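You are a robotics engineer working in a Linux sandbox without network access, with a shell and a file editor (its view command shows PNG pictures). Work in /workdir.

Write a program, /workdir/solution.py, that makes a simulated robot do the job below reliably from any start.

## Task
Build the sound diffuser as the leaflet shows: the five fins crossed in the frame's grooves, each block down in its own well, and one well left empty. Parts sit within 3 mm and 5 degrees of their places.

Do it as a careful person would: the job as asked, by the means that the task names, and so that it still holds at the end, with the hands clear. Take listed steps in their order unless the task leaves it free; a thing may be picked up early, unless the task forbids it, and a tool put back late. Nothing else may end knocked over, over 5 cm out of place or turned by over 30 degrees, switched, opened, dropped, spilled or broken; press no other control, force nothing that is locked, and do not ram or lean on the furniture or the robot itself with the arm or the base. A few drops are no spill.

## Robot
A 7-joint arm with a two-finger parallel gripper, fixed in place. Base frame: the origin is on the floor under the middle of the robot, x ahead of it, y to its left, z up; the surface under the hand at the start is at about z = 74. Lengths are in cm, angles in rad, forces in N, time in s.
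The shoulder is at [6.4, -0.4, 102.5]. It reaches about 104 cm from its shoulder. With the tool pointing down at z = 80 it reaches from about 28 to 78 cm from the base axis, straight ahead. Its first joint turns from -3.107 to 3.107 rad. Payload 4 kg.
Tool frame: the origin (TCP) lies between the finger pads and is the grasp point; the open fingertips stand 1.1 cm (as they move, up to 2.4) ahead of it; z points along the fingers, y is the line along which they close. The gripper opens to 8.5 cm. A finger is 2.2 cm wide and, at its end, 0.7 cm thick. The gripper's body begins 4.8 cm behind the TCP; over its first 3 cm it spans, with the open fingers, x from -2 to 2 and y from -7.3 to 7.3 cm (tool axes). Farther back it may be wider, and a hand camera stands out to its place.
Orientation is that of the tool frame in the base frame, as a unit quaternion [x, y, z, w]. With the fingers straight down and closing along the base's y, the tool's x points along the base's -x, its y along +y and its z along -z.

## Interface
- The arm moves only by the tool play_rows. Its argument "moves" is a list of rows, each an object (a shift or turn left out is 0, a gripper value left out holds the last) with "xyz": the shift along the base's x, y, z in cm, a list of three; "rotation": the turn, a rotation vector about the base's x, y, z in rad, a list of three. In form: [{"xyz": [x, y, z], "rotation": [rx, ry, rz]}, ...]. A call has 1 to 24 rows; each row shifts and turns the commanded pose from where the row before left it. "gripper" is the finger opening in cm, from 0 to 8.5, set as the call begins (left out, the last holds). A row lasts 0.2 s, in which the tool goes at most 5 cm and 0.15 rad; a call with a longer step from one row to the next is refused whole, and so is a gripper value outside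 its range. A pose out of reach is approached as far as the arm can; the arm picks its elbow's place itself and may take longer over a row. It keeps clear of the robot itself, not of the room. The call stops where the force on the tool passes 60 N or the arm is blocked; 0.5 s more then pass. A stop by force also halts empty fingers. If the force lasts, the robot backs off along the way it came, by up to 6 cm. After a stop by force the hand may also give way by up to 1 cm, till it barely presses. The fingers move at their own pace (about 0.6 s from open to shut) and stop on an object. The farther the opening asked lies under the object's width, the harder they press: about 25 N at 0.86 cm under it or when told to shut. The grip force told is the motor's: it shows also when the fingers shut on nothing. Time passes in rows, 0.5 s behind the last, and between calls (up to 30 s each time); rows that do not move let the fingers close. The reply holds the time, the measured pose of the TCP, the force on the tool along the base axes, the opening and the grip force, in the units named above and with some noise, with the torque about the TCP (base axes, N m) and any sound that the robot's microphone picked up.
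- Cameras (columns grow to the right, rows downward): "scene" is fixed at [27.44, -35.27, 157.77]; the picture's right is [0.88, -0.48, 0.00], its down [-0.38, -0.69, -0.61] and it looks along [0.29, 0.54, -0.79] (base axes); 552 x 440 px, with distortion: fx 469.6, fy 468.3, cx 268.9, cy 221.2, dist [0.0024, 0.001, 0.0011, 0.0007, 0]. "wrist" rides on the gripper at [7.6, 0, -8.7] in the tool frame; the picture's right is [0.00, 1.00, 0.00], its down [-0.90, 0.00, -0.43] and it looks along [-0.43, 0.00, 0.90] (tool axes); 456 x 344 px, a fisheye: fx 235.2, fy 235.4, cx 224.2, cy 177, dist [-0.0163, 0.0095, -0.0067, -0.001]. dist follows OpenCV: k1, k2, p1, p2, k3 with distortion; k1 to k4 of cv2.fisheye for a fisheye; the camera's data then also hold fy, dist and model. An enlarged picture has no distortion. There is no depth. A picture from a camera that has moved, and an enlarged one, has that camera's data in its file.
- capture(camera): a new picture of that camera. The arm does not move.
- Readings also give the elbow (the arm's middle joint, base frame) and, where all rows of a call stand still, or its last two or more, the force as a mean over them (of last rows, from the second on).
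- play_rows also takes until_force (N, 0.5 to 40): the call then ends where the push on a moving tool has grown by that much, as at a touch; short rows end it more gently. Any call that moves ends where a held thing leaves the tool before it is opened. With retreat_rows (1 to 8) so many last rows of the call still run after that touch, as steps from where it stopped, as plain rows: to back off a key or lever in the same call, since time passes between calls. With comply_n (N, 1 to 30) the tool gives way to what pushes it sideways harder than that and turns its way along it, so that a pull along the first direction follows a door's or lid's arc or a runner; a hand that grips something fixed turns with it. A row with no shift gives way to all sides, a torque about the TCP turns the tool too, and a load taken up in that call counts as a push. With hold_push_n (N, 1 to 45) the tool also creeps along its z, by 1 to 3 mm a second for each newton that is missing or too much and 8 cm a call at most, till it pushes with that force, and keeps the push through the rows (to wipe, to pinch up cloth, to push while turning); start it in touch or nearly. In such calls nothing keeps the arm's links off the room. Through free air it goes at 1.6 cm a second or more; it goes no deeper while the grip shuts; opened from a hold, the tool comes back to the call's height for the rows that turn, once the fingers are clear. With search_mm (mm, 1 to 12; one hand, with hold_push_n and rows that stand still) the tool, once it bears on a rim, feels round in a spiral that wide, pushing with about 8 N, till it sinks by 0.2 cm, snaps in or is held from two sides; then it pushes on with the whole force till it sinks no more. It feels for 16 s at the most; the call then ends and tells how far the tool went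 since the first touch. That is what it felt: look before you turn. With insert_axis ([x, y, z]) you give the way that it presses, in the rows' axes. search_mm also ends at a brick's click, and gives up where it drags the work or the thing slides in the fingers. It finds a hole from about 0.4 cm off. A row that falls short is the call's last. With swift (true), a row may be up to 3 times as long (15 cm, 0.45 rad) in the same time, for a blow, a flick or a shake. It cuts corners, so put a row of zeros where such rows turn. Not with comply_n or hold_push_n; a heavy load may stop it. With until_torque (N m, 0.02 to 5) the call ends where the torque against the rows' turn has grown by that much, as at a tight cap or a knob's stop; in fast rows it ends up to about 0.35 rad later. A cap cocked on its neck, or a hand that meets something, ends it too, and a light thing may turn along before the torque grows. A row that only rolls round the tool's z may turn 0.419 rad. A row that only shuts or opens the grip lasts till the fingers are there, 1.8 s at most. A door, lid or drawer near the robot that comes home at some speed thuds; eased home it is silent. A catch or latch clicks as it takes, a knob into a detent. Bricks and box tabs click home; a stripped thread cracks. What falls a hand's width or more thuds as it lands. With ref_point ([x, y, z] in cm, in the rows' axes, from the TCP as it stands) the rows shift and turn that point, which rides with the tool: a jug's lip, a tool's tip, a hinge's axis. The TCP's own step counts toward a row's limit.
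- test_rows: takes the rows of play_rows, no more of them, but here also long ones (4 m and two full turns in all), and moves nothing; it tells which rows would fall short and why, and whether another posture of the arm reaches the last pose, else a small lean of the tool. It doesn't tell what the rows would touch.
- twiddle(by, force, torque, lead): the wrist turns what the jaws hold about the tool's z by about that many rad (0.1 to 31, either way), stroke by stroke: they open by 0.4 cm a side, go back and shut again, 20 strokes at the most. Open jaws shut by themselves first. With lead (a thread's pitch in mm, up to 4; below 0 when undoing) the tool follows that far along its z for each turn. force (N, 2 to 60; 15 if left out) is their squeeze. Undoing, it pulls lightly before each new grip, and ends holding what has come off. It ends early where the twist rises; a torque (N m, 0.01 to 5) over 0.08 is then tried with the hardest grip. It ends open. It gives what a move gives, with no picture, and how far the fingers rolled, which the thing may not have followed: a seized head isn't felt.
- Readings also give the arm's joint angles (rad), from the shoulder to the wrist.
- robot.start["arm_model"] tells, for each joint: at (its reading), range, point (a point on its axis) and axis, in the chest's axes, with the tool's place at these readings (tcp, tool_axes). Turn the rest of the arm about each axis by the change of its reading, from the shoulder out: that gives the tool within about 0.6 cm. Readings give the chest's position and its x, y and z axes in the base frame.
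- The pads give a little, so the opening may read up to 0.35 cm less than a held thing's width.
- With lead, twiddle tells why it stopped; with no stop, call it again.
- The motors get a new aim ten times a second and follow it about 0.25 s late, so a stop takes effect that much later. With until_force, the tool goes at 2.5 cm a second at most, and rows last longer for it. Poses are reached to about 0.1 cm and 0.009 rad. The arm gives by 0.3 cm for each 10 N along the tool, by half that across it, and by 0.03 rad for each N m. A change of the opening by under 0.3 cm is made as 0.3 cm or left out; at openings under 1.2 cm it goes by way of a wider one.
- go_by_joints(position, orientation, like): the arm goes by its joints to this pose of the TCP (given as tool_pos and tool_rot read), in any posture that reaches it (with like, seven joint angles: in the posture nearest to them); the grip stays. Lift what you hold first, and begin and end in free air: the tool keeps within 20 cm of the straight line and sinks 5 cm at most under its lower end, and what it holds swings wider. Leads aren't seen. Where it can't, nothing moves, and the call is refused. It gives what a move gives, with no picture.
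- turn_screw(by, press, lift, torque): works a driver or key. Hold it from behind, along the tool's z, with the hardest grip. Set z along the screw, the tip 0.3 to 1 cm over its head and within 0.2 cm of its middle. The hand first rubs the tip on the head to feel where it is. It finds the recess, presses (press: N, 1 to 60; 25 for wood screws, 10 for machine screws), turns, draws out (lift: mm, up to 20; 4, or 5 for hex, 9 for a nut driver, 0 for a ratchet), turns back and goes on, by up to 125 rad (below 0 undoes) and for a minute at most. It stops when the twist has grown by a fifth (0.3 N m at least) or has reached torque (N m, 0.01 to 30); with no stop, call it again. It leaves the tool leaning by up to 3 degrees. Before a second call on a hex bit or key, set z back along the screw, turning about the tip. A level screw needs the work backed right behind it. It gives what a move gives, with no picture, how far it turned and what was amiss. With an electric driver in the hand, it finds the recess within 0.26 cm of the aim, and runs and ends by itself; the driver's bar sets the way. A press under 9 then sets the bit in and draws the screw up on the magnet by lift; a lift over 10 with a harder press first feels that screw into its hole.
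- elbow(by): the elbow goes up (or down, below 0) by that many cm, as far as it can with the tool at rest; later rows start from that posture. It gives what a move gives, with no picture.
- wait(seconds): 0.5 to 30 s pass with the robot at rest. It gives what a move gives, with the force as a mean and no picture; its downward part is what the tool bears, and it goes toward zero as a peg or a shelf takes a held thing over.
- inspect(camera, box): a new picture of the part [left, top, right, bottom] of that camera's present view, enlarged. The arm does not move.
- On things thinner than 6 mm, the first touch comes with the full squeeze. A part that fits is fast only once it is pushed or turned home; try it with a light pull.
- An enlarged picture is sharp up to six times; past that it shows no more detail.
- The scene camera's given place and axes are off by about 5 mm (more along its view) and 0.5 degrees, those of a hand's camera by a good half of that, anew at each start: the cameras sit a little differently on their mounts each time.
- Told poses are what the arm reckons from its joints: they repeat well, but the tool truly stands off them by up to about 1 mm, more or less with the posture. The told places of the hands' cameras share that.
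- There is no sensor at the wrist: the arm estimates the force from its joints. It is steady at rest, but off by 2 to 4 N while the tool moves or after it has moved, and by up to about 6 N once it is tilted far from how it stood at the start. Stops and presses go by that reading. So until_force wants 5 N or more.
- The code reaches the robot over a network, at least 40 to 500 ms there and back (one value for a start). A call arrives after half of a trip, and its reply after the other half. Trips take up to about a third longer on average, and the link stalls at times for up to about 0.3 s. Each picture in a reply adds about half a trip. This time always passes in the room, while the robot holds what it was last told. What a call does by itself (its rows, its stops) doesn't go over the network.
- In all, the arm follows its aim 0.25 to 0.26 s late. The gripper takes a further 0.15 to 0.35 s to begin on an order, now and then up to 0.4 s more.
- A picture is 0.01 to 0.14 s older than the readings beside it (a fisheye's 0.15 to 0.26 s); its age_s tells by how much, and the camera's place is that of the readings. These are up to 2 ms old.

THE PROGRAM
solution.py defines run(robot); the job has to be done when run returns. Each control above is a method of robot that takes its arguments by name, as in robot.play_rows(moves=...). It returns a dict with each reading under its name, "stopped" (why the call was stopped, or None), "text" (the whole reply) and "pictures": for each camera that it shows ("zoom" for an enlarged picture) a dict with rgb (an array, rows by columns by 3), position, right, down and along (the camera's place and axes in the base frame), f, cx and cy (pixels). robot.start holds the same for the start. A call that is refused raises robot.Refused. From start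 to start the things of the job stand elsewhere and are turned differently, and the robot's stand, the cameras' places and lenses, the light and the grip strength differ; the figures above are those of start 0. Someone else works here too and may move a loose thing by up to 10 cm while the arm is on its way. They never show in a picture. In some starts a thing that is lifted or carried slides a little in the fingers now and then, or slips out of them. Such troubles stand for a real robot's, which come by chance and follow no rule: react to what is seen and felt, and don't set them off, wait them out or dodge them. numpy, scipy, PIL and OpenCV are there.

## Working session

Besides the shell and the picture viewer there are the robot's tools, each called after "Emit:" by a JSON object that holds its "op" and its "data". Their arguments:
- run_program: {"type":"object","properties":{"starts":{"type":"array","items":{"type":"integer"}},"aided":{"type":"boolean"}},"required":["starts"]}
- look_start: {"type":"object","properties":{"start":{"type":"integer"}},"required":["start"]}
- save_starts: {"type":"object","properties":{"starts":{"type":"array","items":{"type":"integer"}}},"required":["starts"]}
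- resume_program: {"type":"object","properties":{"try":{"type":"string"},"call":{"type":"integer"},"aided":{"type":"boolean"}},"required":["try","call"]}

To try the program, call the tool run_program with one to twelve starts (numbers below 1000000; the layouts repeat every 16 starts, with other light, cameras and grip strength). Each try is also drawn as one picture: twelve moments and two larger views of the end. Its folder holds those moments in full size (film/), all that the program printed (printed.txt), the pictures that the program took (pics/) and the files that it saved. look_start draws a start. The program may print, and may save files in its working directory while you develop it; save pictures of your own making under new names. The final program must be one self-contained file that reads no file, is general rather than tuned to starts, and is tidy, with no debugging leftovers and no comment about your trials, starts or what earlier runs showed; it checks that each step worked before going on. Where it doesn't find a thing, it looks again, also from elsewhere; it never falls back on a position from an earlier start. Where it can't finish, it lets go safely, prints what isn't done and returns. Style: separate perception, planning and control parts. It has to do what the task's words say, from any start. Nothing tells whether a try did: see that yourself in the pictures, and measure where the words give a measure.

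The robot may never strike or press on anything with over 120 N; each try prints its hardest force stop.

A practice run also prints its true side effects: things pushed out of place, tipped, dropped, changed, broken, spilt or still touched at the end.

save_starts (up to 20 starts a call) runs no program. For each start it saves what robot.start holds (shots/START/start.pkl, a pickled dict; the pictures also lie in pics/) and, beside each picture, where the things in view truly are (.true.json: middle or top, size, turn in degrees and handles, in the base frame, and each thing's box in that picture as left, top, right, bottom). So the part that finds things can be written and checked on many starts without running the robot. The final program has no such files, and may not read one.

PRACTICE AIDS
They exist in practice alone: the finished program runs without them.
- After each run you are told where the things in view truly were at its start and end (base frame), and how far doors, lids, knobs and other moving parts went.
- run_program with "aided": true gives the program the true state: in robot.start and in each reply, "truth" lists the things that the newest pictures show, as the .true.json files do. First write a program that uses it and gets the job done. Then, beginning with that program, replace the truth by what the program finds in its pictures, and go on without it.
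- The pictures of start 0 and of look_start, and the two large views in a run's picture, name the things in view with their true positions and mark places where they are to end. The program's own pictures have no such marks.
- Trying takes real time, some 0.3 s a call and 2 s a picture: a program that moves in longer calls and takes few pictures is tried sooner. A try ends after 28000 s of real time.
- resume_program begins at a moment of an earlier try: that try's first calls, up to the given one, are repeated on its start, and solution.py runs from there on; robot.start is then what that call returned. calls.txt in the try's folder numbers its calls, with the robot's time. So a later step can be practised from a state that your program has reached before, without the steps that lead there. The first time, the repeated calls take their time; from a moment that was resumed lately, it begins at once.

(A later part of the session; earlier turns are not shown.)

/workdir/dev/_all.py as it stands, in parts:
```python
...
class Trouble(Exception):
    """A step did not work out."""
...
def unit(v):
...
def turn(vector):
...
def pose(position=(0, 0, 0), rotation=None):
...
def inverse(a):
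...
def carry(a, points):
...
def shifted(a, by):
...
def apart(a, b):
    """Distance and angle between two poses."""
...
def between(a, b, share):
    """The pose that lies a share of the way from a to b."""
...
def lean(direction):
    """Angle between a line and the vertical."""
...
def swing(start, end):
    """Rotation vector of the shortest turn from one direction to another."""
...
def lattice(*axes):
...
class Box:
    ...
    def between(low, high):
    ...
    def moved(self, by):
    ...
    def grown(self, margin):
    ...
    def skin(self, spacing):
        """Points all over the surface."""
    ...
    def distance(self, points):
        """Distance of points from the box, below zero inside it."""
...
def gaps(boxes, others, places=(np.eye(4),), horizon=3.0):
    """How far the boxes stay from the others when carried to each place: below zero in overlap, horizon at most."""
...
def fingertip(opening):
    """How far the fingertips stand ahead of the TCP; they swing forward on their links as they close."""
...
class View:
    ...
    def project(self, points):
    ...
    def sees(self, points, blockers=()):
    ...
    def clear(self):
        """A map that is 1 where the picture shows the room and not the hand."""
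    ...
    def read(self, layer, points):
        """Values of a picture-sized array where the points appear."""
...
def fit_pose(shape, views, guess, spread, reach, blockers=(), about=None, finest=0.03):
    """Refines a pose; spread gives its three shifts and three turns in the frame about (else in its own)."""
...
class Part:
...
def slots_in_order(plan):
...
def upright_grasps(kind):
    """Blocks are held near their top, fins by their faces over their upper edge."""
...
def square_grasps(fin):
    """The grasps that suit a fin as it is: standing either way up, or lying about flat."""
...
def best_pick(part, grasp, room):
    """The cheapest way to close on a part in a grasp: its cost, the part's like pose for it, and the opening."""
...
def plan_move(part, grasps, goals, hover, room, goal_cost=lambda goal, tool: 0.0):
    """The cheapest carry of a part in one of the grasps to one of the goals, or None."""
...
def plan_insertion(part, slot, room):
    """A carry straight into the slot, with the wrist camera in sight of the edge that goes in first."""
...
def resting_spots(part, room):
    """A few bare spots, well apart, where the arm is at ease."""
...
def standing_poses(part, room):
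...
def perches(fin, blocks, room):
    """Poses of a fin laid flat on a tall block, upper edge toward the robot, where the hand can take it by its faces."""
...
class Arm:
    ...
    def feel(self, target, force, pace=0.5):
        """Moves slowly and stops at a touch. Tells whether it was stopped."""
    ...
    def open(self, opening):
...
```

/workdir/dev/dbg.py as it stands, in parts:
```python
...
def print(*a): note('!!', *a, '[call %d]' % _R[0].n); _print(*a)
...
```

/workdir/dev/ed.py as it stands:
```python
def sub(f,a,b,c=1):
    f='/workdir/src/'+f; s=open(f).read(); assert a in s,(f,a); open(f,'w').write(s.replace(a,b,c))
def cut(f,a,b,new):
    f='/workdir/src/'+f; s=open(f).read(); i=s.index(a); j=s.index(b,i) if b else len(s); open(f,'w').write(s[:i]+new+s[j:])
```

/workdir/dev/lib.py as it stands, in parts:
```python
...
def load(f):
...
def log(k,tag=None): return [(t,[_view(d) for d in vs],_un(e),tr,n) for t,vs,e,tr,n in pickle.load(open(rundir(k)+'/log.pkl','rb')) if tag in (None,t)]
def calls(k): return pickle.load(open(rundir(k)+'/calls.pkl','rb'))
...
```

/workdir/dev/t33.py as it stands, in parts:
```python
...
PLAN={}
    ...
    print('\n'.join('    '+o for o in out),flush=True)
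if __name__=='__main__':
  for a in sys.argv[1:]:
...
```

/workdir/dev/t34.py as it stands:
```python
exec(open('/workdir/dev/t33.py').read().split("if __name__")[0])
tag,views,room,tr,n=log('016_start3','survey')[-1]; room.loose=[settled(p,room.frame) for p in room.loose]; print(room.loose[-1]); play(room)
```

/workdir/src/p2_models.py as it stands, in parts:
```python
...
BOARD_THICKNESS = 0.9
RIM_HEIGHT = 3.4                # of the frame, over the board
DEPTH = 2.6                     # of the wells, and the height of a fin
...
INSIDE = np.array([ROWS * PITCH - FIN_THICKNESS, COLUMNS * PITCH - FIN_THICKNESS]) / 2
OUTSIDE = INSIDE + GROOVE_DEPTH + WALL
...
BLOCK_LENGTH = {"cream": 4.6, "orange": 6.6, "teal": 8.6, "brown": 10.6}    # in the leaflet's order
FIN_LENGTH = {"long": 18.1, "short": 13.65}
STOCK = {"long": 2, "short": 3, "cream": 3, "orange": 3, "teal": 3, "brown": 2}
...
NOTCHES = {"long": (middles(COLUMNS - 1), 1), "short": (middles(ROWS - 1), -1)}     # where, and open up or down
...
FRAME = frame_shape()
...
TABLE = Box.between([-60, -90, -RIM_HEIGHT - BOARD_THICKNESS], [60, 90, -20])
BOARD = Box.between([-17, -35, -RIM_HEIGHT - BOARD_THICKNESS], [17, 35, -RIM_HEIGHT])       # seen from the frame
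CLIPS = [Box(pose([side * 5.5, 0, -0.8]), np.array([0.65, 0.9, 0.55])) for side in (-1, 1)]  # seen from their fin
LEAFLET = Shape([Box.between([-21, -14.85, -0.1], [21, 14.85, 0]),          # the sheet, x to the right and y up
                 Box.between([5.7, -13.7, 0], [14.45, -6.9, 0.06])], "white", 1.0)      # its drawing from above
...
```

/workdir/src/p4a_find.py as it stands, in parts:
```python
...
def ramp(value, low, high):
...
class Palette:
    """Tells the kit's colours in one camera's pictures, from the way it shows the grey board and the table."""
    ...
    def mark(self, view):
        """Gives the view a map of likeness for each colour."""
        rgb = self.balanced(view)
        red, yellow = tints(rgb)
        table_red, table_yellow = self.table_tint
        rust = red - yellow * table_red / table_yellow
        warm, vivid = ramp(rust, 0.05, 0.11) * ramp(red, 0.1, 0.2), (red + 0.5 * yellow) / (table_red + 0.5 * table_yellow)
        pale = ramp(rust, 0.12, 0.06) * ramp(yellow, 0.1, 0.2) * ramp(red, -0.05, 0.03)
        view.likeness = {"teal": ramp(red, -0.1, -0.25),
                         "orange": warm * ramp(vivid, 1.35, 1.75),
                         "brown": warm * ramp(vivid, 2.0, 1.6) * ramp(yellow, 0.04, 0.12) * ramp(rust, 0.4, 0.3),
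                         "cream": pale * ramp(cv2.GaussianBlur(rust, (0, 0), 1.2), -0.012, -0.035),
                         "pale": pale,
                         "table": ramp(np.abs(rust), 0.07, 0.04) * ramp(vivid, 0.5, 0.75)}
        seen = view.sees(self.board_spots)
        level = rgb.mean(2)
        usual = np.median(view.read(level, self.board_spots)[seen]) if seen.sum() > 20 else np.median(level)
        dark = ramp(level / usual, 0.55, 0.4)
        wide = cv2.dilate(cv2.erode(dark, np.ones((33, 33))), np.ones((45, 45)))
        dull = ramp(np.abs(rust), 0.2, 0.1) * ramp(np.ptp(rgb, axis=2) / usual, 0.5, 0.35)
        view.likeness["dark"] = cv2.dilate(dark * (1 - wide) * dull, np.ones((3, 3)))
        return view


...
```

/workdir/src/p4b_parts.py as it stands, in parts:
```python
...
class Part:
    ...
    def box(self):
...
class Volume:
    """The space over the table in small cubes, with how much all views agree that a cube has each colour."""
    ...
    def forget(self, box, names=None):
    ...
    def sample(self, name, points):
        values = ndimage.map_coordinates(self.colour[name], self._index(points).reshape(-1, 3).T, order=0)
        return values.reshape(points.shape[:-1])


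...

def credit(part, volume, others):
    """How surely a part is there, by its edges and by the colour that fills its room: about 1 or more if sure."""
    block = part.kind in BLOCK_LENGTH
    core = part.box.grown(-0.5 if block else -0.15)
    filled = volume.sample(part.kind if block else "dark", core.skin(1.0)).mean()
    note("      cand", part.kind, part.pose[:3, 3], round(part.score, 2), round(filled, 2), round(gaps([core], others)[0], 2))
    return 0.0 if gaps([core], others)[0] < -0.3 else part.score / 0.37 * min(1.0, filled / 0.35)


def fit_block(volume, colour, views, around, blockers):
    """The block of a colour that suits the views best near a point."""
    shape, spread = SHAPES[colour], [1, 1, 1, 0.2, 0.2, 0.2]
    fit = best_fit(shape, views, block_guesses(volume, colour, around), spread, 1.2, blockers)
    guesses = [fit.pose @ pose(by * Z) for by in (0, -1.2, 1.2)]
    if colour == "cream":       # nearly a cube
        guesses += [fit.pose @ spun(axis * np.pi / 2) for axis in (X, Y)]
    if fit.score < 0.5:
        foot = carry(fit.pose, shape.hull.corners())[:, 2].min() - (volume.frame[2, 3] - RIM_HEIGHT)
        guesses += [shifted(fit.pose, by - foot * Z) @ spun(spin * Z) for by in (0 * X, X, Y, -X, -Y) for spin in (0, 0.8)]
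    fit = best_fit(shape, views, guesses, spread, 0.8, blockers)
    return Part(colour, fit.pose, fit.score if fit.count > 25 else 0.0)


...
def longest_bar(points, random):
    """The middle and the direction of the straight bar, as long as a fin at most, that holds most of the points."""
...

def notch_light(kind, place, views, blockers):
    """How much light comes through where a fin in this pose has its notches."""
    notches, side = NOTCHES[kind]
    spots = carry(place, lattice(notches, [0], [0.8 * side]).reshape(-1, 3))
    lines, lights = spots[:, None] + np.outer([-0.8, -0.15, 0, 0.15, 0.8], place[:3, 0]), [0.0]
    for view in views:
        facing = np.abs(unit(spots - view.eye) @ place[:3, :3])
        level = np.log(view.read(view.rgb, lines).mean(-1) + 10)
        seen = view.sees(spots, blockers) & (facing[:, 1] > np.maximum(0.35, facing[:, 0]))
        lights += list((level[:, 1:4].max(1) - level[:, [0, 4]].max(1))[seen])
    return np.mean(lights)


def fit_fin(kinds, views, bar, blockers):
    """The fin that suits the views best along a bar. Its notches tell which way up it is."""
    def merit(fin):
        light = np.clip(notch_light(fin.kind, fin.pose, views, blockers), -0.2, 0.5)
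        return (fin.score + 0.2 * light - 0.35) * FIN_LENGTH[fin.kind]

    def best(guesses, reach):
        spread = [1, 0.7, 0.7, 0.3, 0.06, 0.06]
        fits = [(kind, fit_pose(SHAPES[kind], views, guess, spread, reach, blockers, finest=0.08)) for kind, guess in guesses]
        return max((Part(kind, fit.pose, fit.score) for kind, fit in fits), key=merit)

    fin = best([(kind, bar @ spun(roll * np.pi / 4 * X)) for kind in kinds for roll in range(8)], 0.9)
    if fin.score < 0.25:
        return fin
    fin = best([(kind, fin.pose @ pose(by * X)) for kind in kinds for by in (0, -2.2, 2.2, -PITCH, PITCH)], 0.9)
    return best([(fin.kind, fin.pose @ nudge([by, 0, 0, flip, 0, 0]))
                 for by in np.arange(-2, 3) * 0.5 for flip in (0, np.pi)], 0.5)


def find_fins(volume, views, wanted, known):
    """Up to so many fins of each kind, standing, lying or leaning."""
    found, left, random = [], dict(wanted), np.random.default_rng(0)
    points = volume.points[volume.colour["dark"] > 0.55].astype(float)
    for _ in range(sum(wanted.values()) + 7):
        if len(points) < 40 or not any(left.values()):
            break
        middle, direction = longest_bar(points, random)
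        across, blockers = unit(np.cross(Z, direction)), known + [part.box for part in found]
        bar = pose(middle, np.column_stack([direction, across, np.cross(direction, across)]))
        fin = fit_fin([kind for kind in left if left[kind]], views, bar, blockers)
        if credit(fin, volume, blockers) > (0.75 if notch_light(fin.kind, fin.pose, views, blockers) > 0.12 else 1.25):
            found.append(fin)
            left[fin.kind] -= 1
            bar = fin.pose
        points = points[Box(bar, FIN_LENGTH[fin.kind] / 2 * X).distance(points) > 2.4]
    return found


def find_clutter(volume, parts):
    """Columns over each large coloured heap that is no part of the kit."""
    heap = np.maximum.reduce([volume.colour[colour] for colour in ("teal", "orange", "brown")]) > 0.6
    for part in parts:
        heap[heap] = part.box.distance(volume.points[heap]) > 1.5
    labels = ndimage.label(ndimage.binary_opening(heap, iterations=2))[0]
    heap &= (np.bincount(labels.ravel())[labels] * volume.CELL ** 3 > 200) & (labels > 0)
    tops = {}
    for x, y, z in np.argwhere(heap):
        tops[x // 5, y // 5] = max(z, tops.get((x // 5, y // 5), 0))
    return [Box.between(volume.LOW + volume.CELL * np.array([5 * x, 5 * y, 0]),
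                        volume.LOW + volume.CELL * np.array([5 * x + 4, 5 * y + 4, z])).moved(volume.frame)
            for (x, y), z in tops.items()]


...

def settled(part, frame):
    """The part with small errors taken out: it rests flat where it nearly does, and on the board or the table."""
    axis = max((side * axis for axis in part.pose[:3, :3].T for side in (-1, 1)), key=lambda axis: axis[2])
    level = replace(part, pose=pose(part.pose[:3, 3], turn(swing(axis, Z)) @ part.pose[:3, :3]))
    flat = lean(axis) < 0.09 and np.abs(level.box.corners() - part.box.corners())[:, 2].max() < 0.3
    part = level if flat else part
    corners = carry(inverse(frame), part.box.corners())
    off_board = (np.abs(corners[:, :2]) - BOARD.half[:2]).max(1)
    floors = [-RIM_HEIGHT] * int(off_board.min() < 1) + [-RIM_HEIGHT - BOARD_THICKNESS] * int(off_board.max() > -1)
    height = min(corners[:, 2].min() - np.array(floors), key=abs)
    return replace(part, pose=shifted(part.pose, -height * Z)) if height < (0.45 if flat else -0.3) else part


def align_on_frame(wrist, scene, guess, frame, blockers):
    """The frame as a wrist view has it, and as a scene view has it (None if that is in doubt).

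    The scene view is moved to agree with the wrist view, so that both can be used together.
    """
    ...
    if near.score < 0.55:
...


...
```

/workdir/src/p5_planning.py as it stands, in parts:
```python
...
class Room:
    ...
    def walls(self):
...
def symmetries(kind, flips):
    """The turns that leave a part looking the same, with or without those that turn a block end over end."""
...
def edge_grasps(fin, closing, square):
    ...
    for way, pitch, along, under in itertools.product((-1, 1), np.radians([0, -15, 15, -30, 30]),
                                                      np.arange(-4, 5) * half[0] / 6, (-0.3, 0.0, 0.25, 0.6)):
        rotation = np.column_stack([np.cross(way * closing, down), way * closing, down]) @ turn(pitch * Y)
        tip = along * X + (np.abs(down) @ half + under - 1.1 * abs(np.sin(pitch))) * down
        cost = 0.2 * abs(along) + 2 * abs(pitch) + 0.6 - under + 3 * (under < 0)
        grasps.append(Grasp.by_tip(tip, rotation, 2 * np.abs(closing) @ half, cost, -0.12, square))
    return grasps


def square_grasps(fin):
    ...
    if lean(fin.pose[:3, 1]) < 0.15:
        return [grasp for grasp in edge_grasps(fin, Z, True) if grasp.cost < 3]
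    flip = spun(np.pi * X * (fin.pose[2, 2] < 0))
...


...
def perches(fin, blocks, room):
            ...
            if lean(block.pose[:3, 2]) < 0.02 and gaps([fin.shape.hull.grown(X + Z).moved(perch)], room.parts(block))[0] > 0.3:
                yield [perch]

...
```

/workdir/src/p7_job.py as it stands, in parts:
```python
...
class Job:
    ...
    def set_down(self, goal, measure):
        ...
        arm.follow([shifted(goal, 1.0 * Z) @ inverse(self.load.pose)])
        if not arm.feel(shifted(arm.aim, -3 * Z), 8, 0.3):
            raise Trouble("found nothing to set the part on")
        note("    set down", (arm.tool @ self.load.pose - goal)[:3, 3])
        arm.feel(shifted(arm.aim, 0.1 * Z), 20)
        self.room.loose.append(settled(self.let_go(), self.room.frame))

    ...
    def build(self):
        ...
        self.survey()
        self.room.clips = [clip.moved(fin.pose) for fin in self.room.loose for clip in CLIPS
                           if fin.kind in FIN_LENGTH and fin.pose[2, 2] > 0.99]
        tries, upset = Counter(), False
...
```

```bash
cd /workdir; python3 - <<'E'
exec(open('/workdir/dev/lib.py').read())
C=calls('017_start11')
for lo,hi in ((270,277),(304,309),(336,348),(376,385)):
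  for c in C:
    if lo<=c[0]<=hi:
        T=pose(c[3],Rotation.from_quat(c[4]).as_matrix())
        tip=carry(T,[[s*1.1,0,fingertip(min(c[8],8.5))] for s in (-1,1)])
        print(c[0],c[1],c[2],np.array(c[3]),'tipz',tip[:,2].round(2),'op',c[8],'F',c[7],(c[9] or '')[:50])
  print()
E
```

```text
270 play_rows 2 [61.62  4.04 86.06] tipz [83.9 83.8] op 4.37 F [1.1, 1.2, -1.8] 
271 play_rows 17 [ 67.58 -17.89  82.34] tipz [80.49 79.92] op 4.37 F [1.2, -0.5, -1.5] 
274 play_rows 10 [ 67.29 -16.8   77.75] tipz [75.9  75.33] op 4.37 F [-1.0, -0.7, 1.1] 
275 play_rows 5 [ 67.5  -16.73  78.73] tipz [76.64 76.08] op 0.79 F [-4.1, 0.8, 15.8] 
276 play_rows 4 [ 67.22 -16.74  79.53] tipz [77.47 76.9 ] op 0.0 F [0.0, 0.7, -0.5] stopped in row 4: the held thing left the tool; th
277 play_rows 2 [ 67.23 -16.75  79.51] tipz [77.43 76.86] op 0.79 F [0.1, 0.5, -0.6] 

304 play_rows 2 [ 39.66  36.31 100.66] tipz [98.99 98.22] op 4.44 F [-0.1, -0.1, -0.4] 
305 play_rows 24 [61.21 -4.78 86.56] tipz [84.45 84.3 ] op 4.44 F [-0.6, -1.4, -0.4] 
306 play_rows 10 [ 68.06 -17.87  82.08] tipz [80.25 79.67] op 4.44 F [0.1, 0.7, -0.5] 
307 play_rows 10 [ 67.88 -16.62  77.72] tipz [75.89 75.32] op 4.51 F [0.2, -1.6, 4.4] 
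308 play_rows 5 [ 67.93 -16.64  77.85] tipz [75.78 75.23] op 0.0 F [-0.9, 0.9, 6.0] 
309 play_rows 2 [ 67.92 -16.63  77.9 ] tipz [75.81 75.25] op 0.79 F [-0.6, 1.9, -0.9] 

336 play_rows 2 [ 39.65  36.34 100.62] tipz [98.93 98.18] op 4.39 F [-0.6, -0.3, -2.1] 
337 play_rows 24 [64.91 -7.66 82.95] tipz [81.11 80.53] op 4.39 F [-0.8, 0.9, -2.6] 
338 play_rows 4 [66.07 -9.61 82.19] tipz [80.34 79.77] op 4.39 F [-0.7, 0.0, -2.0] 
339 play_rows 10 [ 66.35 -10.98  77.42] tipz [75.57 75.  ] op 4.39 F [0.1, 0.9, -1.4] 
340 play_rows 5 [ 66.36 -10.94  77.46] tipz [75.42 74.86] op 2.59 F [-0.1, 1.1, -0.9] 
341 play_rows 4 [ 66.36 -10.92  79.44] tipz [77.4  76.84] op 2.59 F [-0.2, -0.3, -0.1] 
342 play_rows 24 [69.91 31.18 90.12] tipz [88.08 87.52] op 2.59 F [-0.8, 1.0, -1.7] 
343 play_rows 1 [69.91 31.17 90.12] tipz [88.08 87.52] op 2.59 F [-1.0, 1.0, -1.6] 
346 play_rows 2 [70.14 31.12 88.8 ] tipz [86.76 86.2 ] op 2.59 F [0.0, 0.9, -2.3] 
347 play_rows 10 [70.1  31.13 87.14] tipz [85.07 84.49] op 1.6 F [-0.9, 0.1, -1.0] stopped in row 8: the force on the tool changed by
348 play_rows 2 [70.11 31.09 87.24] tipz [85.18 84.62] op 2.35 F [0.8, 1.9, -1.2] 

376 play_rows 2 [ 39.64  36.37 100.74] tipz [99.06 98.3 ] op 4.44 F [-1.4, -0.2, -0.8] 
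377 play_rows 24 [64.51 23.89 89.76] tipz [87.66 87.49] op 4.44 F [-1.1, 0.1, -1.4] 
378 play_rows 11 [72.38 19.82 82.24] tipz [80.4  79.83] op 4.44 F [-1.1, -0.1, 0.1] 
379 play_rows 11 [71.97 21.03 77.38] tipz [75.54 74.97] op 4.44 F [0.1, 1.9, -3.0] 
380 play_rows 5 [72.04 21.05 77.47] tipz [75.43 74.87] op 2.59 F [-0.7, -1.4, -1.4] 
381 play_rows 4 [71.97 21.07 79.45] tipz [77.41 76.85] op 2.59 F [-0.7, -1.0, -1.7] 
382 play_rows 24 [ 48.43 -14.35  91.31] tipz [89.27 88.71] op 2.59 F [-0.5, 0.0, -2.3] 
383 play_rows 17 [ 36.06 -33.02  79.32] tipz [77.29 76.72] op 2.59 F [-0.9, -1.9, -2.0] 
384 play_rows 2 [ 36.02 -32.95  78.27] tipz [76.24 75.67] op 2.59 F [-2.0, -2.1, -1.4] 
385 play_rows 10 [ 36.03 -33.02  76.57] tipz [74.54 73.97] op 2.59 F [-1.3, 0.3, 0.0] stopped in row 9: the force on the tool changed by
```

```bash
cd /workdir; cat > dev/t38.py <<'E'
exec(open('/workdir/dev/t33.py').read().split("if __name__")[0])
tag,views,room,tr,n=log('017_start11','survey')[-1]
fin=room.loose[-1]; print(fin.pose, room.frame[:3,3])
G=sorted(square_grasps(fin),key=lambda g:g.cost); print(len(G))
ok=[(g,best_pick(fin,g,room)[0]) for g in G]; ok=[(g,c) for g,c in ok if np.isfinite(c)]; print(len(ok))
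for g,c in ok[:8]: print(g.tool[:3,3],g.cost,c)
tall=[p for p in room.loose if p.kind in('teal','brown')]
for p in tall: print(p.kind,p.pose[:3,3],lean(p.pose[:3,2]),len(list(perches(fin,[p],room))))
for (perch,) in perches(fin,tall,room):
    m=plan_move(fin,[g for g,c in ok[:60]],[perch],2,room)
    r=Part('short',perch); after=replace(room,loose=[r]+room.loose[:-1])
    slot=[s for s in slots_in_order(PLAN) if s not in room.placed][0]
    print(perch[:3,3],m and m.cost, bool(plan_insertion(r,slot,after)))
print(resting_spots(tall[0],room))
E
python3 dev/t38.py
```

```text
[[ -0.297  -0.     -0.955  34.398]
 [  0.955  -0.     -0.297 -29.066]
 [  0.     -1.     -0.     74.083]
 [  0.      0.      0.      1.   ]] [60.719  4.039 78.183]
270
58
[ 0.    -2.201  0.   ] 0.6 2.796032531064591
[ 0.    -2.201  0.   ] 0.6 2.349875552457413
[-1.137 -2.201 -0.   ] 0.8275 2.655999285977921
[ 1.137 -2.201  0.   ] 0.8275 2.9347573349891514
[-1.137 -2.201 -0.   ] 0.8275 2.2015584538398594
[ 1.137 -2.201  0.   ] 0.8275 2.4973077605186313
[-2.275 -2.201 -0.   ] 1.055 2.514560682576737
[ 2.275 -2.201  0.   ] 1.055 3.0722600052772373
teal [63.934 27.488 79.083] 1.4901161193847656e-08 1
teal [63.915 20.013 79.083] 0.0 4
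teal [63.656 37.921 79.083] 2.1073424255447017e-08 5
brown [73.98  28.065 80.083] 0.0 4
brown [74.014 35.107 80.083] 3.6500241499888574e-08 4
[63.915 20.013 83.583] None False
[63.915 20.013 83.583] None False
[63.915 20.013 83.583] None False
[63.915 20.013 83.583] None False
[63.934 27.488 83.583] None False
[73.98  28.065 85.583] None True
[73.98  28.065 85.583] None True
[73.98  28.065 85.583] None False
[73.98  28.065 85.583] None True
[74.014 35.107 85.583] None False
[74.014 35.107 85.583] None False
[74.014 35.107 85.583] None False
[74.014 35.107 85.583] None False
[63.656 37.921 83.583] None False
[63.656 37.921 83.583] None False
[63.656 37.921 83.583] None True
[63.656 37.921 83.583] None True
[63.656 37.921 83.583] None False
[array([37.771, 34.078, 73.883]), array([28.776, 37.094, 73.883]), array([ 37.688, -13.922,  73.883]), array([37.719,  4.078, 73.883])]
```

```bash
cd /workdir; cat >> dev/t38.py <<'E'
print('----')
for b in tall[:1]+tall[-1:]:
  for goals in standing_poses(b,room):
    mv=plan_move(b,upright_grasps(b.kind),goals,2,room)
    print(b.kind,goals[0][:3,3],mv and mv.cost)
    if not mv: continue
    st=Part(b.kind,mv.goal); R=replace(room,loose=[st]+[p for p in room.loose if p is not b])
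    for (perch,) in perches(fin,[st],R):
        m=plan_move(fin,[g for g,c in ok[:60]],[perch],2,R)
        r=Part('short',perch); after=replace(R,loose=[r]+R.loose[:-1])
        print('   ',perch[:3,3],m and m.cost, bool(plan_insertion(r,slot,after)))
E
python3 dev/t38.py | sed -n '/----/,$p'
```

```text
----
teal [37.771 34.078 78.183] 0.03499999999999998
    [37.771 34.078 82.683] None False
    [37.771 34.078 82.683] None False
    [37.771 34.078 82.683] None True
    [37.771 34.078 82.683] None True
    [37.771 34.078 82.683] None False
    [37.771 34.078 82.683] None True
    [37.771 34.078 82.683] None False
teal [28.776 37.094 78.183] 0.1276004350185394
    [28.776 37.094 82.683] None False
    [28.776 37.094 82.683] None True
    [28.776 37.094 82.683] None False
    [28.776 37.094 82.683] None True
    [28.776 37.094 82.683] None False
    [28.776 37.094 82.683] None True
    [28.776 37.094 82.683] None False
teal [ 37.688 -13.922  78.183] 0.15685448498266216
    [ 37.688 -13.922  82.683] None False
    [ 37.688 -13.922  82.683] None False
    [ 37.688 -13.922  82.683] None True
    [ 37.688 -13.922  82.683] None True
    [ 37.688 -13.922  82.683] None True
    [ 37.688 -13.922  82.683] None True
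    [ 37.688 -13.922  82.683] None True
teal [37.719  4.078 78.183] 0.3129784296913289
    [37.719  4.078 82.683] None False
    [37.719  4.078 82.683] None True
    [37.719  4.078 82.683] None True
    [37.719  4.078 82.683] None True
    [37.719  4.078 82.683] None True
    [37.719  4.078 82.683] None True
    [37.719  4.078 82.683] None True
brown [37.771 34.078 79.183] 0.4218348171277194
    [37.771 34.078 84.683] None False
    [37.771 34.078 84.683] None False
    [37.771 34.078 84.683] None True
    [37.771 34.078 84.683] None True
    [37.771 34.078 84.683] None True
    [37.771 34.078 84.683] None True
    [37.771 34.078 84.683] None True
brown [28.776 37.094 79.183] 0.42254026330255334
    [28.776 37.094 84.683] None False
    [28.776 37.094 84.683] None True
    [28.776 37.094 84.683] None True
    [28.776 37.094 84.683] None True
    [28.776 37.094 84.683] None True
    [28.776 37.094 84.683] None True
    [28.776 37.094 84.683] None True
brown [ 37.688 -13.922  79.183] 0.5661479588313251
    [ 37.688 -13.922  84.683] None False
    [ 37.688 -13.922  84.683] None True
    [ 37.688 -13.922  84.683] None True
    [ 37.688 -13.922  84.683] None True
    [ 37.688 -13.922  84.683] None True
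    [ 37.688 -13.922  84.683] None True
    [ 37.688 -13.922  84.683] None True
brown [37.719  4.078 79.183] 0.6997544970078616
    [37.719  4.078 84.683] None False
    [37.719  4.078 84.683] None True
    [37.719  4.078 84.683] None True
    [37.719  4.078 84.683] None True
    [37.719  4.078 84.683] None True
    [37.719  4.078 84.683] None True
    [37.719  4.078 84.683] None True
```

```bash
cd /workdir; cp -r src src_bak_0630; python3 - <<'E'
exec(open('/workdir/dev/ed.py').read())
f='p4b_parts.py'
sub(f,'''.reshape(-1, 3).T, order=0)''','''.reshape(-1, 3).T, order=0, mode="nearest")''')
cut(f,'def credit(','def fit_block(','''def credit(block, volume, others):
    """How surely a block is there, by its edges and by the colour that fills its room: about 1 or more if sure."""
    core = block.box.grown(-0.5)
    filled = volume.sample(block.kind, core.skin(1.0)).mean()
    return 0.0 if gaps([core], others)[0] < -0.3 else block.score / 0.37 * min(1.0, filled / 0.35)


''')
cut(f,'def notch_light(','def fit_fin(','''def notch_contrast(fin, views, blockers):
    """How much the places of a fin's notches differ from the face beside them."""
    notches, side = NOTCHES[fin.kind]
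    spots = carry(fin.pose, lattice(notches, [0], [0.8 * side]).reshape(-1, 3))
    lines, contrasts = spots[:, None] + np.outer([-0.8, -0.15, 0, 0.15, 0.8], fin.pose[:3, 0]), [0.0]
    for view in views:
        facing = np.abs(unit(spots - view.eye) @ fin.pose[:3, :3])
        level = np.log(view.read(view.rgb, lines).mean(-1) + 10)
        seen = view.sees(spots, blockers) & (facing[:, 1] > np.maximum(0.35, facing[:, 0]))
        lighter, darker = (values[:, 1:4].max(1) - values[:, [0, 4]].max(1) for values in (level, -level))
        contrasts += list(np.maximum(lighter, darker)[seen])
    return np.mean(contrasts)


''')
sub(f,'''        light = np.clip(notch_light(fin.kind, fin.pose, views, blockers), -0.2, 0.5)
        return (fin.score + 0.2 * light - 0.35) * FIN_LENGTH[fin.kind]''','''        return (fin.score + 0.2 * min(notch_contrast(fin, views, blockers), 0.5) - 0.35) * FIN_LENGTH[fin.kind]''')
cut(f,'def find_fins(','def find_clutter(','''def is_free(fin, others):
    """Whether a fin lies outside the other things, but for the places where it crosses them."""
    core = fin.box.grown(-0.15).skin(0.8)
    return np.mean(np.min([box.distance(core) for box in others], 0) < 0.05) < 0.2


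def is_fin(fin, views, frame, others):
    """Whether a fitted fin is real: it has its edges, is dark all over, and rests on something."""
    core, notched = fin.box.grown(-0.15).skin(1.0), notch_contrast(fin, views, others) > 0.12
    dark = np.concatenate([[0.0]] + [view.read(view.likeness["dim"], core)[view.sees(core, others)] for view in views])
    rests = gaps([fin.box], others + [box.moved(frame) for box in (TABLE, BOARD, FLOOR)])[0] < 1.2
    note("      cand", fin.kind, fin.pose[:3, 3], round(fin.score, 2), "dark", round(dark.mean(), 2), "notch", round(notch_contrast(fin, views, others), 2), rests, is_free(fin, others))
    return fin.score > (0.3 if notched else 0.46) and dark.mean() > 0.7 and rests and is_free(fin, others)


def unexplained(view, known):
    """A map that is 0 along the edges of known boxes and on the hand."""
    fresh = view.clear.copy()
    for corners in (box.corners() for box in known):
        edges = [np.linspace(corners[a], corners[a | b], 8) for a in range(8) for b in (1, 2, 4) if not a & b]
        cv2.polylines(fresh, view.project(np.array(edges)).round().astype(np.int32), False, 0, 2)
    return fresh


def bars_in_frame(views, frame, known):
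    """Poses in and on the frame, whose floor is as dark as a fin, with two stray edges that run a fin's height apart."""
    cell, guesses, bars = np.array([0.2, 0.2, 0.65]), [], []
    grid = lattice(*map(np.arange, (-14, -16, -2.4), (14, 16, 3), cell))
    space, patch = carry(frame, grid), lattice(*[np.arange(-34, 35) * cell[0]] * 2, [0])[:, :, 0]
    free = (np.abs(grid[..., :2]) < OUTSIDE).all(-1) & (np.min([box.distance(space) for box in known], 0) > 0.05)
    slopes = np.array([np.stack(np.gradient(view.read(np.log(cv2.GaussianBlur(view.rgb.mean(2), (0, 0), 0.7) + 15), space),
                                            axis=(0, 1)), -1)
                       * view.read(unexplained(view, known + [CAVITY.moved(frame)]), space)[..., None]
                       for view in views if view.sees(carry(frame, FRAME.hull.corners())).mean() > 0.6])
    for yaw in np.radians(np.arange(0, 180, 3)) if len(slopes) else ():
        along, across = np.moveaxis(np.abs(slopes @ np.float32(turn(yaw * Z)[:2, :2])), -1, 0)
        line = (np.abs(patch @ turn(yaw * Z))[..., :2] < [FIN_LENGTH["short"] / 2, 0.25]).all(-1)
        edges = cv2.filter2D(ramp(across - 2 * along, 0, 0.08).mean(0), -1, line / np.float32(line.sum()))
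        for rotation in (turn(yaw * Z) @ turn(roll * X) for roll in np.radians([0, 60, 90, 120])):
            to_edge = np.round(rotation[:, 2] * DEPTH / 2 / cell)
            merit = ndimage.shift(edges, to_edge, order=0) * ndimage.shift(edges, -to_edge, order=0) * free
            guesses.append((merit.max(), frame @ pose(grid.reshape(-1, 3)[merit.argmax()], rotation)))
    for _, bar in sorted(guesses, key=lambda guess: -guess[0]):
        if is_free(Part("short", bar), known) and all(
                np.hypot(*(inverse(other) @ bar)[1:3, 3]) > 1 or abs(bar[:3, 0] @ other[:3, 0]) < 0.99 for other in bars):
            bars.append(bar)
    return bars[:10]


def find_fins(volume, views, wanted, known):
    """Up to so many fins of each kind, standing, lying or leaning: first as dark bars, then by edges in the frame."""
    def fit(bar):
        others = known + [part.box for part in found]
        fin = fit_fin([kind for kind in left if left[kind]], views, bar, others)
        return at_rest(fin, views, volume.frame, others) if is_fin(fin, views, volume.frame, others) else None

    found, left, random = [], dict(wanted), np.random.default_rng(0)
    points = volume.points[volume.colour["dark"] > 0.55].astype(float)
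    for _ in range(sum(wanted.values()) + 7):
        if len(points) < 40 or not any(left.values()):
            break
        middle, direction = longest_bar(points, random)
        across = unit(np.cross(Z, direction))
        bar = pose(middle, np.column_stack([direction, across, np.cross(direction, across)]))
        fin = fit(bar)
        if fin:
            found.append(fin)
            left[fin.kind] -= 1
        taken = Box(fin.pose, FIN_LENGTH[fin.kind] / 2 * X) if fin else Box(bar, 8 * X)
        points = points[taken.distance(points) > 2.4]
    if any(left.values()):
        strays = filter(None, map(fit, bars_in_frame(views, volume.frame, known + [part.box for part in found])))
        found += sorted(strays, key=lambda fin: -fin.score)[:1]
    return found


''')
cut(f,'def settled(','def align_on_frame(','''def levelled(part):
    """The part turned so that its most nearly level face is level."""
    axis = max((side * axis for axis in part.pose[:3, :3].T for side in (-1, 1)), key=lambda axis: axis[2])
    return replace(part, pose=pose(part.pose[:3, 3], turn(swing(axis, Z)) @ part.pose[:3, :3]))


def ground_gap(part, frame):
    """How far a part is over the board, the table or the frame's rim, whichever of those under it is nearest."""
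    corners = carry(inverse(frame), part.box.corners())
    off_board = (np.abs(corners[:, :2]) - BOARD.half[:2]).max(1)
    floors = [-RIM_HEIGHT] * int(off_board.min() < 1) + [-RIM_HEIGHT - BOARD_THICKNESS] * int(off_board.max() > -1)
    floors += [0, -DEPTH] * bool((np.abs(corners[:, :2].mean(0)) < OUTSIDE).all())
    return min(corners[:, 2].min() - np.array(floors), key=abs)


def settled(part, frame):
    """The part with small errors taken out: it rests flat where it nearly does, and not under the ground."""
    level = levelled(part)
    flat = apart(level.pose, part.pose)[1] < 0.09 and np.abs(level.box.corners() - part.box.corners())[:, 2].max() < 0.3
    part = level if flat else part
    gap = ground_gap(part, frame)
    return replace(part, pose=shifted(part.pose, -gap * Z)) if gap < (0.45 if flat else -0.3) else part


def at_rest(fin, views, frame, blockers):
    """The fin standing or lying squarely on the ground, if that suits the views about as well as its free pose."""
    level = levelled(fin)
    guess = shifted(level.pose, -ground_gap(level, frame) * Z)
    if np.dot(apart(guess, fin.pose), [1, 2]) > 1.1:
        return fin
    fit = fit_pose(fin.shape, views, guess, [0.5, 0.5, 1e-3, 1e-4, 1e-4, 0.05], 0.5, blockers, pose(guess[:3, 3]), 0.08)
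    note("      rest", round(fin.score, 2), round(fit.score, 2), np.array(apart(guess, fin.pose)))
    return Part(fin.kind, fit.pose, fit.score) if fit.score > fin.score - 0.06 else fin


''')
sub('p4a_find.py','''        view.likeness["dark"] = cv2.dilate(dark * (1 - wide) * dull, np.ones((3, 3)))''','''        view.likeness["dim"] = cv2.dilate(dark * dull, np.ones((3, 3)))
        view.likeness["dark"] = view.likeness["dim"] * (1 - wide)       # only the slender ones of the dim things''')
sub('p2_models.py','''FLOOR = ''','''CAVITY = Box.between([*-INSIDE, -DEPTH], [*INSIDE, 0])
FLOOR = ''')
f='p5_planning.py'
sub(f,'(-0.3, 0.0, 0.25, 0.6)','(-0.3, 0.1, 0.35, 0.6)')
sub(f,'2 * abs(pitch) + 0.6 - under + 3 * (under < 0)','7 * abs(pitch) + 0.6 - under + 3 * (under < 0)')
sub(f,'cost, -0.12, square','cost, -0.2, square')
sub(f,'if grasp.cost < 3]','if grasp.cost < 3.5]')
sub(f,'yield [perch]','yield [perch @ same for same in symmetries(fin.kind, False)]')
f='p7_job.py'
sub(f,'''        if not arm.feel(shifted(arm.aim, -3 * Z), 8, 0.3):
            raise Trouble("found nothing to set the part on")
        note("    set down", (arm.tool @ self.load.pose - goal)[:3, 3])
        arm.feel(shifted(arm.aim, 0.1 * Z), 20)
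''','''        if measure and self.load.kind in FIN_LENGTH and lean(goal[:3, 1]) < 0.1:    # held by its edges, it bears no push
            arm.feel(shifted(arm.aim, -0.75 * Z), 8, 0.3)
        elif arm.feel(shifted(arm.aim, -3 * Z), 8, 0.3):
            arm.feel(shifted(arm.aim, 0.1 * Z), 20)
        else:
            raise Trouble("found nothing to set the part on")
        note("    set down", (arm.tool @ self.load.pose - goal)[:3, 3])
''')
sub(f,'''[clip.moved(fin.pose) for fin in self.room.loose for clip in CLIPS
                           if fin.kind in FIN_LENGTH and fin.pose[2, 2] > 0.99]''','''[clip.moved(levelled(fin).pose) for fin in self.room.loose for clip in CLIPS
                           if fin.kind in FIN_LENGTH and fin.pose[2, 2] > 0.95]''')
E
cat > dev/t39.py <<'E'
# fin finder regression on logged surveys
exec(open('/workdir/dev/lib.py').read())
import sys
V='-v' in sys.argv
def note(*a):
    if V: print(*a)
def one(name,views,room,tr):
    W=[v for v in views if v.fisheye]; P=Palette(W,room.frame); [P.mark(v) for v in W]; sc=[v for v in views if not v.fisheye]; Palette(sc,room.frame).mark(sc[0])
    known=room.walls()+[p.box for p in room.placed.values()]+[LEAFLET.hull.moved(room.leaflet)]
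    wanted={k:STOCK[k]-sum(s.kind==k for s in room.placed) for k in FIN_LENGTH}
    if not sum(wanted.values()): return
    t0=time.time(); vol=Volume(views,room.frame,known); B=[b for b in room.loose if b.kind in BLOCK_LENGTH]
    for b in B: vol.forget(b.box.grown(1.0),['dark'])
    F=[settled(f,room.frame) for f in find_fins(vol,views,wanted,known+[b.box for b in B])]
    out=[]
    for f in F:
        T=[t for t in tr or [] if f.kind+' fin' in t['name']]
        tilt=np.degrees(np.arccos(np.clip(f.pose[2,2],-1,1)))
        if not T: out.append(f'{f.kind[0]}{f.pose[:3,3].round(1)} t{tilt:.0f} s{f.score:.2f}'); continue
        t=min(T,key=lambda t:np.linalg.norm(t['centre']-f.pose[:3,3])); e=f.pose[:3,3]-t['centre']
        if np.abs(e).max()>.3 or abs(tilt-t['tilt'])>4 or t['tilt']>0: out.append(f"{f.kind[0]} e{e.round(2)} t{tilt:.0f}/{t['tilt']} s{f.score:.2f}")
    print(name,len(views),f'{len(F)}/{sum(wanted.values())}','MISSING' if len(F)<sum(wanted.values()) else '',' | '.join(out),f'{time.time()-t0:.0f}s',flush=True)
for a in sys.argv[1:]:
    if a=='-v': continue
    k,_,i=a.partition(':')
    for d in sorted(glob.glob('/workdir/runs/'+k)):
        S=log(os.path.basename(d),'survey')
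        for j,(tag,views,room,tr,n) in enumerate(S):
            if (i=='' and j<7) or (i!='' and j==int(i)): one(f'{os.path.basename(d)}:{j}',views,room,tr)
E
python3 dev/t39.py -v 017_start14:1 017_start14:4 017_start6:2 017_start11:0
```

```text
      cand short [ 59.809 -10.087  76.374] 0.56 dark 0.93 notch 0.9 True True
      rest 0.56 0.55 [0.112 0.018]
      cand short [59.848 14.008 82.237] 0.24 dark 0.76 notch 0.15 False True
      cand short [56.441 14.119 83.433] 0.28 dark 0.82 notch 0.24 False True
      cand short [62.445 15.727 78.872] 0.2 dark 0.75 notch 0.02 True True
      cand short [64.421 11.394 74.86 ] 0.23 dark 0.79 notch 0.0 True True
      cand short [60.21  59.622 75.385] 0.22 dark 0.42 notch 0.06 True True
      cand short [61.276 19.803 79.097] 0.22 dark 0.71 notch -0.04 True True
      cand short [61.223 60.69  79.253] 0.17 dark 0.43 notch 0.22 False True
      cand short [86.083 24.551 75.638] 0.39 dark 0.59 notch 0.0 True True
      cand short [53.582 11.838 77.262] 0.43 dark 0.41 notch 0.0 True False
      cand short [54.291 16.686 76.904] 0.53 dark 0.71 notch 0.07 True False
      cand short [61.576  7.135 80.406] 0.34 dark 0.64 notch 0.16 False True
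      cand short [61.68   8.468 79.761] 0.53 dark 0.98 notch 0.59 True True
      rest 0.53 0.52 [0.098 0.025]
      cand short [55.66  16.284 78.565] 0.3 dark 0.6 notch 0.08 True True
      cand short [59.607  5.41  79.038] 0.31 dark 0.53 notch 0.34 True True
      cand short [53.584 16.116 79.324] 0.27 dark 0.16 notch 0.28 True False
      cand short [53.619 11.829 77.355] 0.45 dark 0.3 notch 0.0 True False
      cand short [61.323  9.065 79.972] 0.44 dark 0.96 notch 0.34 True True
      cand short [60.334  5.905 79.837] 0.33 dark 0.58 notch 0.27 True True
017_start14:1 11 2/2   87s
      cand short [37.244 70.342 85.709] 0.23 dark 0.68 notch 0.0 False True
      cand short [84.265  3.976 75.03 ] 0.41 dark 0.52 notch 0.0 True True
      cand short [59.39  60.404 75.349] 0.2 dark 0.42 notch 0.19 True True
      cand short [81.918 23.762 80.086] 0.24 dark 0.27 notch 0.05 True True
      cand short [64.957 54.054 80.689] 0.22 dark 0.24 notch -0.05 True True
      cand short [60.779 22.735 77.36 ] 0.42 dark 0.56 notch 0.0 True False
      cand short [53.701 13.399 77.226] 0.44 dark 0.55 notch 0.0 True False
      cand short [53.568 11.847 77.333] 0.45 dark 0.47 notch 0.0 True False
      cand short [65.095  4.507 79.145] 0.27 dark 0.12 notch 0.3 True True
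      cand short [53.494 16.683 78.04 ] 0.28 dark 0.11 notch 0.14 True False
      cand short [61.328  9.94  78.774] 0.51 dark 0.96 notch 0.6 True True
      rest 0.51 0.45 [0.211 0.016]
      cand short [53.722 11.861 77.276] 0.46 dark 0.48 notch 0.0 True False
      cand short [53.535 11.491 78.541] 0.21 dark 0.33 notch 0.28 True True
      cand short [60.69  11.418 77.57 ] 0.46 dark 0.97 notch 0.24 True True
      rest 0.46 0.29 [0.508 0.143]
      cand short [60.829 12.467 77.933] 0.34 dark 0.95 notch 0.58 True True
      cand short [60.595 11.33  77.809] 0.29 dark 0.97 notch 0.49 True False
017_start14:4 21 1/1  s e[ 0.13 -0.06  0.06] t90/90 s0.51 121s
      cand short [64.853 -9.929 76.444] 0.55 dark 0.96 notch 0.8 True True
      rest 0.55 0.52 [0.184 0.06 ]
      cand short [59.857 -9.996 76.357] 0.55 dark 0.93 notch 0.88 True True
      rest 0.55 0.55 [0.097 0.013]
      cand short [69.903 -9.944 76.231] 0.52 dark 0.95 notch 0.64 True True
      rest 0.52 0.5 [0.029 0.055]
      cand long [56.342 12.529 80.615] 0.2 dark 0.57 notch 0.09 True True
      cand long [28.355 29.15  74.003] 0.67 dark 0.7 notch 0.74 True True
      cand long [58.649 14.428 76.446] 0.32 dark 0.97 notch 0.0 True False
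      cand long [56.502 11.552 86.815] 0.16 dark 0.31 notch 0.1 False True
      cand long [ 64.492 -10.53   81.55 ] 0.29 dark 0.49 notch 0.1 False True
      cand long [64.217  8.353 79.946] 0.19 dark 0.53 notch -0.02 True True
      cand long [58.559 14.053 77.265] 0.43 dark 0.94 notch 0.0 True False
      cand long [61.884 -9.289 84.957] 0.18 dark 0.19 notch 0.18 False True
      cand long [53.437 14.089 77.391] 0.42 dark 0.29 notch 0.0 True False
      cand long [53.402 13.962 79.362] 0.33 dark 0.03 notch 0.38 True True
      cand long [55.696 14.774 78.33 ] 0.32 dark 0.59 notch 0.06 True True
      cand long [53.909 14.632 77.199] 0.29 dark 0.52 notch 0.03 True False
      cand long [54.524 14.901 77.385] 0.25 dark 0.51 notch 0.06 True False
      cand long [64.416  4.82  77.619] 0.3 dark 0.02 notch 0.1 True False
      cand long [53.322 16.476 77.344] 0.26 dark 0.11 notch 0.2 True False
      cand long [58.026  6.775 78.95 ] 0.26 dark 0.39 notch 0.21 True True
      cand long [53.296 11.423 78.265] 0.19 dark 0.22 notch 0.05 True True
      cand long [62.481  5.363 77.054] 0.43 dark 0.29 notch 0.0 True False
017_start6:2 11 3/4 MISSING  112s
      cand long [ 49.698 -19.998  76.102] 0.45 dark 0.79 notch 0.61 True True
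      rest 0.45 0.44 [0.019 0.052]
      cand long [ 54.734 -20.05   76.109] 0.44 dark 0.72 notch 0.8 True True
      rest 0.44 0.44 [0.025 0.029]
      cand short [ 69.552 -20.082  76.509] 0.44 dark 0.81 notch 0.7 True True
      rest 0.44 0.39 [0.426 0.174]
      cand short [ 64.787 -20.084  76.245] 0.47 dark 0.7 notch 0.69 True True
      cand short [ 59.811 -20.043  76.066] 0.46 dark 0.71 notch 0.75 True True
      rest 0.46 0.46 [0.017 0.025]
      cand short [ 57.981 -21.504  81.596] 0.18 dark 0.24 notch 0.53 False True
      cand short [ 57.918 -12.626  87.529] 0.27 dark 0.43 notch 0.43 False True
      cand short [ 53.284 -19.991  84.384] 0.22 dark 0.44 notch -0.04 True True
      cand short [ 56.422 -16.341  80.863] 0.2 dark 0.23 notch 0.0 False True
      cand short [58.557 11.887 89.358] 0.17 dark 0.16 notch 0.03 False True
      cand short [61.187 -5.317 77.218] 0.5 dark 0.27 notch 0.0 True False
      cand short [53.489  2.537 77.133] 0.39 dark 0.12 notch 0.0 True False
      cand short [53.741  2.479 76.909] 0.4 dark 0.23 notch 0.0 True False
      cand short [60.537 -4.752 77.598] 0.31 dark 0.21 notch 0.3 True False
      cand short [53.57   6.135 79.444] 0.33 dark 0.02 notch 0.25 True True
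      cand short [53.479  1.866 77.092] 0.4 dark 0.14 notch 0.0 True False
      cand short [53.728  5.714 77.011] 0.42 dark 0.21 notch 0.0 True False
      cand short [60.582 -4.732 77.611] 0.31 dark 0.21 notch 0.29 True False
      cand short [59.878 -5.452 77.669] 0.34 dark 0.12 notch 0.0 True False
      cand short [54.285  3.167 77.655] 0.23 dark 0.28 notch 0.01 True False
      cand short [61.21  -5.196 77.146] 0.44 dark 0.25 notch 0.0 True False
017_start11:0 11 4/5 MISSING  103s
```

```bash
cd /workdir; python3 - <<'E'
exec(open('/workdir/dev/ed.py').read())
f='p4b_parts.py'
sub(f,'notch_contrast(fin, views, others) > 0.12','notch_contrast(fin, views, others) > 0.25')
sub(f,'(0.3 if notched else 0.46) and dark.mean() > 0.7','(0.32 if notched else 0.5) and dark.mean() > 0.55')
sub(f,'''    found, left, random = [], dict(wanted), np.random.default_rng(0)''','''    found, strays, left, random = [], [], dict(wanted), np.random.default_rng(0)''')
sub(f,'''        if fin:
            found.append(fin)
''','''        if fin and over_frame(fin, volume.frame):
            strays.append(fin)
        elif fin:
            found.append(fin)
''')
sub(f,'''        strays = filter(None, map(fit, bars_in_frame(views, volume.frame, known + [part.box for part in found])))
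        found += sorted(strays, key=lambda fin: -fin.score)[:1]''','''        strays += filter(None, map(fit, bars_in_frame(views, volume.frame, known + [part.box for part in found])))
        found += sorted((fin for fin in strays if left[fin.kind]), key=lambda fin: -fin.score)[:1]''')
sub(f,'''    floors += [0, -DEPTH] * bool((np.abs(corners[:, :2].mean(0)) < OUTSIDE).all())''','''    floors += [0, -DEPTH] * over_frame(part, frame)''')
sub(f,'''def is_free(''','''def over_frame(part, frame):
    return bool((np.abs(carry(inverse(frame), part.pose[:3, 3])[:2]) < OUTSIDE).all())


def is_free(''')
E
(python3 dev/t39.py '012*' '013*' '014*' > /tmp/r1.txt 2>&1 &) ; python3 dev/t39.py '015*' '016*' '017*' > /tmp/r2.txt 2>&1; cat /tmp/r1.txt /tmp/r2.txt
```

```text
Still running in the background as job /tmp/bash_jobs.1000/27f1c3cb4530 (pid 4940).
```

```bash
cat /tmp/r1.txt /tmp/r2.txt
```

```text
012_start18:0 11 5/5   42s
012_start18:1 11 2/2   18s
012_start18:2 21 2/2   24s
012_start18:3 11 2/2   12s
012_start18:4 21 2/2   24s
012_start18:5 11 2/2   11s
012_start18:6 21 2/2   22s
012_start19:0 11 5/5   43s
012_start19:1 21 5/5   72s
012_start24:0 11 5/5   43s
012_start26:0 11 5/5   37s
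012_start26:1 21 5/5   64s
012_start26:2 11 3/3  s e[-0.18 -0.04  0.05] t10/8 s0.53 87s
012_start26:3 21 3/3  s e[ 0.03 -0.3  -0.09] t0/0 s0.55 | s e[-0.07 -0.19  0.07] t8/8 s0.51 132s
012_start26:4 11 3/3  s e[-0.14 -0.19  1.31] t7/8 s0.47 85s
012_start26:5 21 3/3  s e[ 0.02 -0.19  0.04] t8/8 s0.51 143s
012_start26:6 11 3/3  s e[-0.17 -0.05  0.05] t10/8 s0.53 82s
013_start23:0 11 5/5   41s
013_start25:0 11 5/5  s e[ 0.18 -0.42 -0.22] t0/0 s0.55 | s e[ 0.08 -0.37 -0.22] t0/0 s0.59 | l e[ 0.03 -0.3  -0.22] t0/0 s0.55 | s e[ 0.14 -0.39 -0.22] t0/0 s0.58 41s
013_start25:1 21 5/5  s e[ 0.1  -0.34 -0.22] t0/0 s0.61 | s e[ 0.18 -0.39 -0.22] t0/0 s0.57 | s e[ 0.14 -0.37 -0.22] t0/0 s0.60 70s
013_start34:0 11 5/5   46s
015_start1:0 11 5/5   41s
015_start1:1 11 5/5  l e[10.26  2.1  -0.1 ] t180/0 s0.40 | s e[-0.97 12.2   2.34] t90/0 s0.50 118s
015_start1:2 11 5/5  l e[ 0.1  -0.07 -0.02] t89/91 s0.51 104s
015_start1:3 11 3/3   24s
015_start1:4 11 3/3   38s
015_start15:0 11 5/5   52s
015_start15:1 21 5/5   80s
015_start15:2 11 4/4  l e[ 0.19 -0.06 -0.82] t90/115 s0.46 38s
015_start15:3 21 4/4  l e[ 0.18 -0.04 -0.82] t90/115 s0.45 58s
015_start15:4 11 4/4  l e[ 0.28  0.04 -0.82] t90/129 s0.43 31s
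015_start15:5 21 4/4  l e[ 0.07 -0.02 -0.07] t130/129 s0.50 54s
015_start3:0 11 5/5   42s
015_start3:1 11 5/5  l e[ 0.13 -0.11 -0.01] t90/90 s0.58 33s
015_start3:2 11 4/4  l e[ 0.02 -0.13 -0.01] t90/90 s0.58 25s
015_start3:3 11 4/4  l e[ 0.03 -0.13 -0.01] t90/90 s0.59 26s
015_start3:4 11 4/4  l e[ 0.04 -0.11 -0.01] t90/90 s0.58 26s
015_start7:0 11 5/5   42s
015_start7:1 11 5/5   39s
015_start7:2 11 1/1  s e[ 0.14  0.04 -0.19] t109/117 s0.58 7s
016_start1:0 11 5/5   39s
016_start1:1 11 5/5   42s
016_start1:2 11 4/4  l e[  8.81 -12.9   -0.06] t180/0 s0.46 | s e[-5.62 11.02 -0.06] t180/0 s0.58 27s
016_start15:0 11 5/5   46s
016_start15:1 21 5/5   80s
016_start15:2 11 3/3  s e[ 0.12 -0.15  0.12] t7/8 s0.50 21s
016_start15:3 11 1/1   7s
016_start3:0 11 5/5   39s
```

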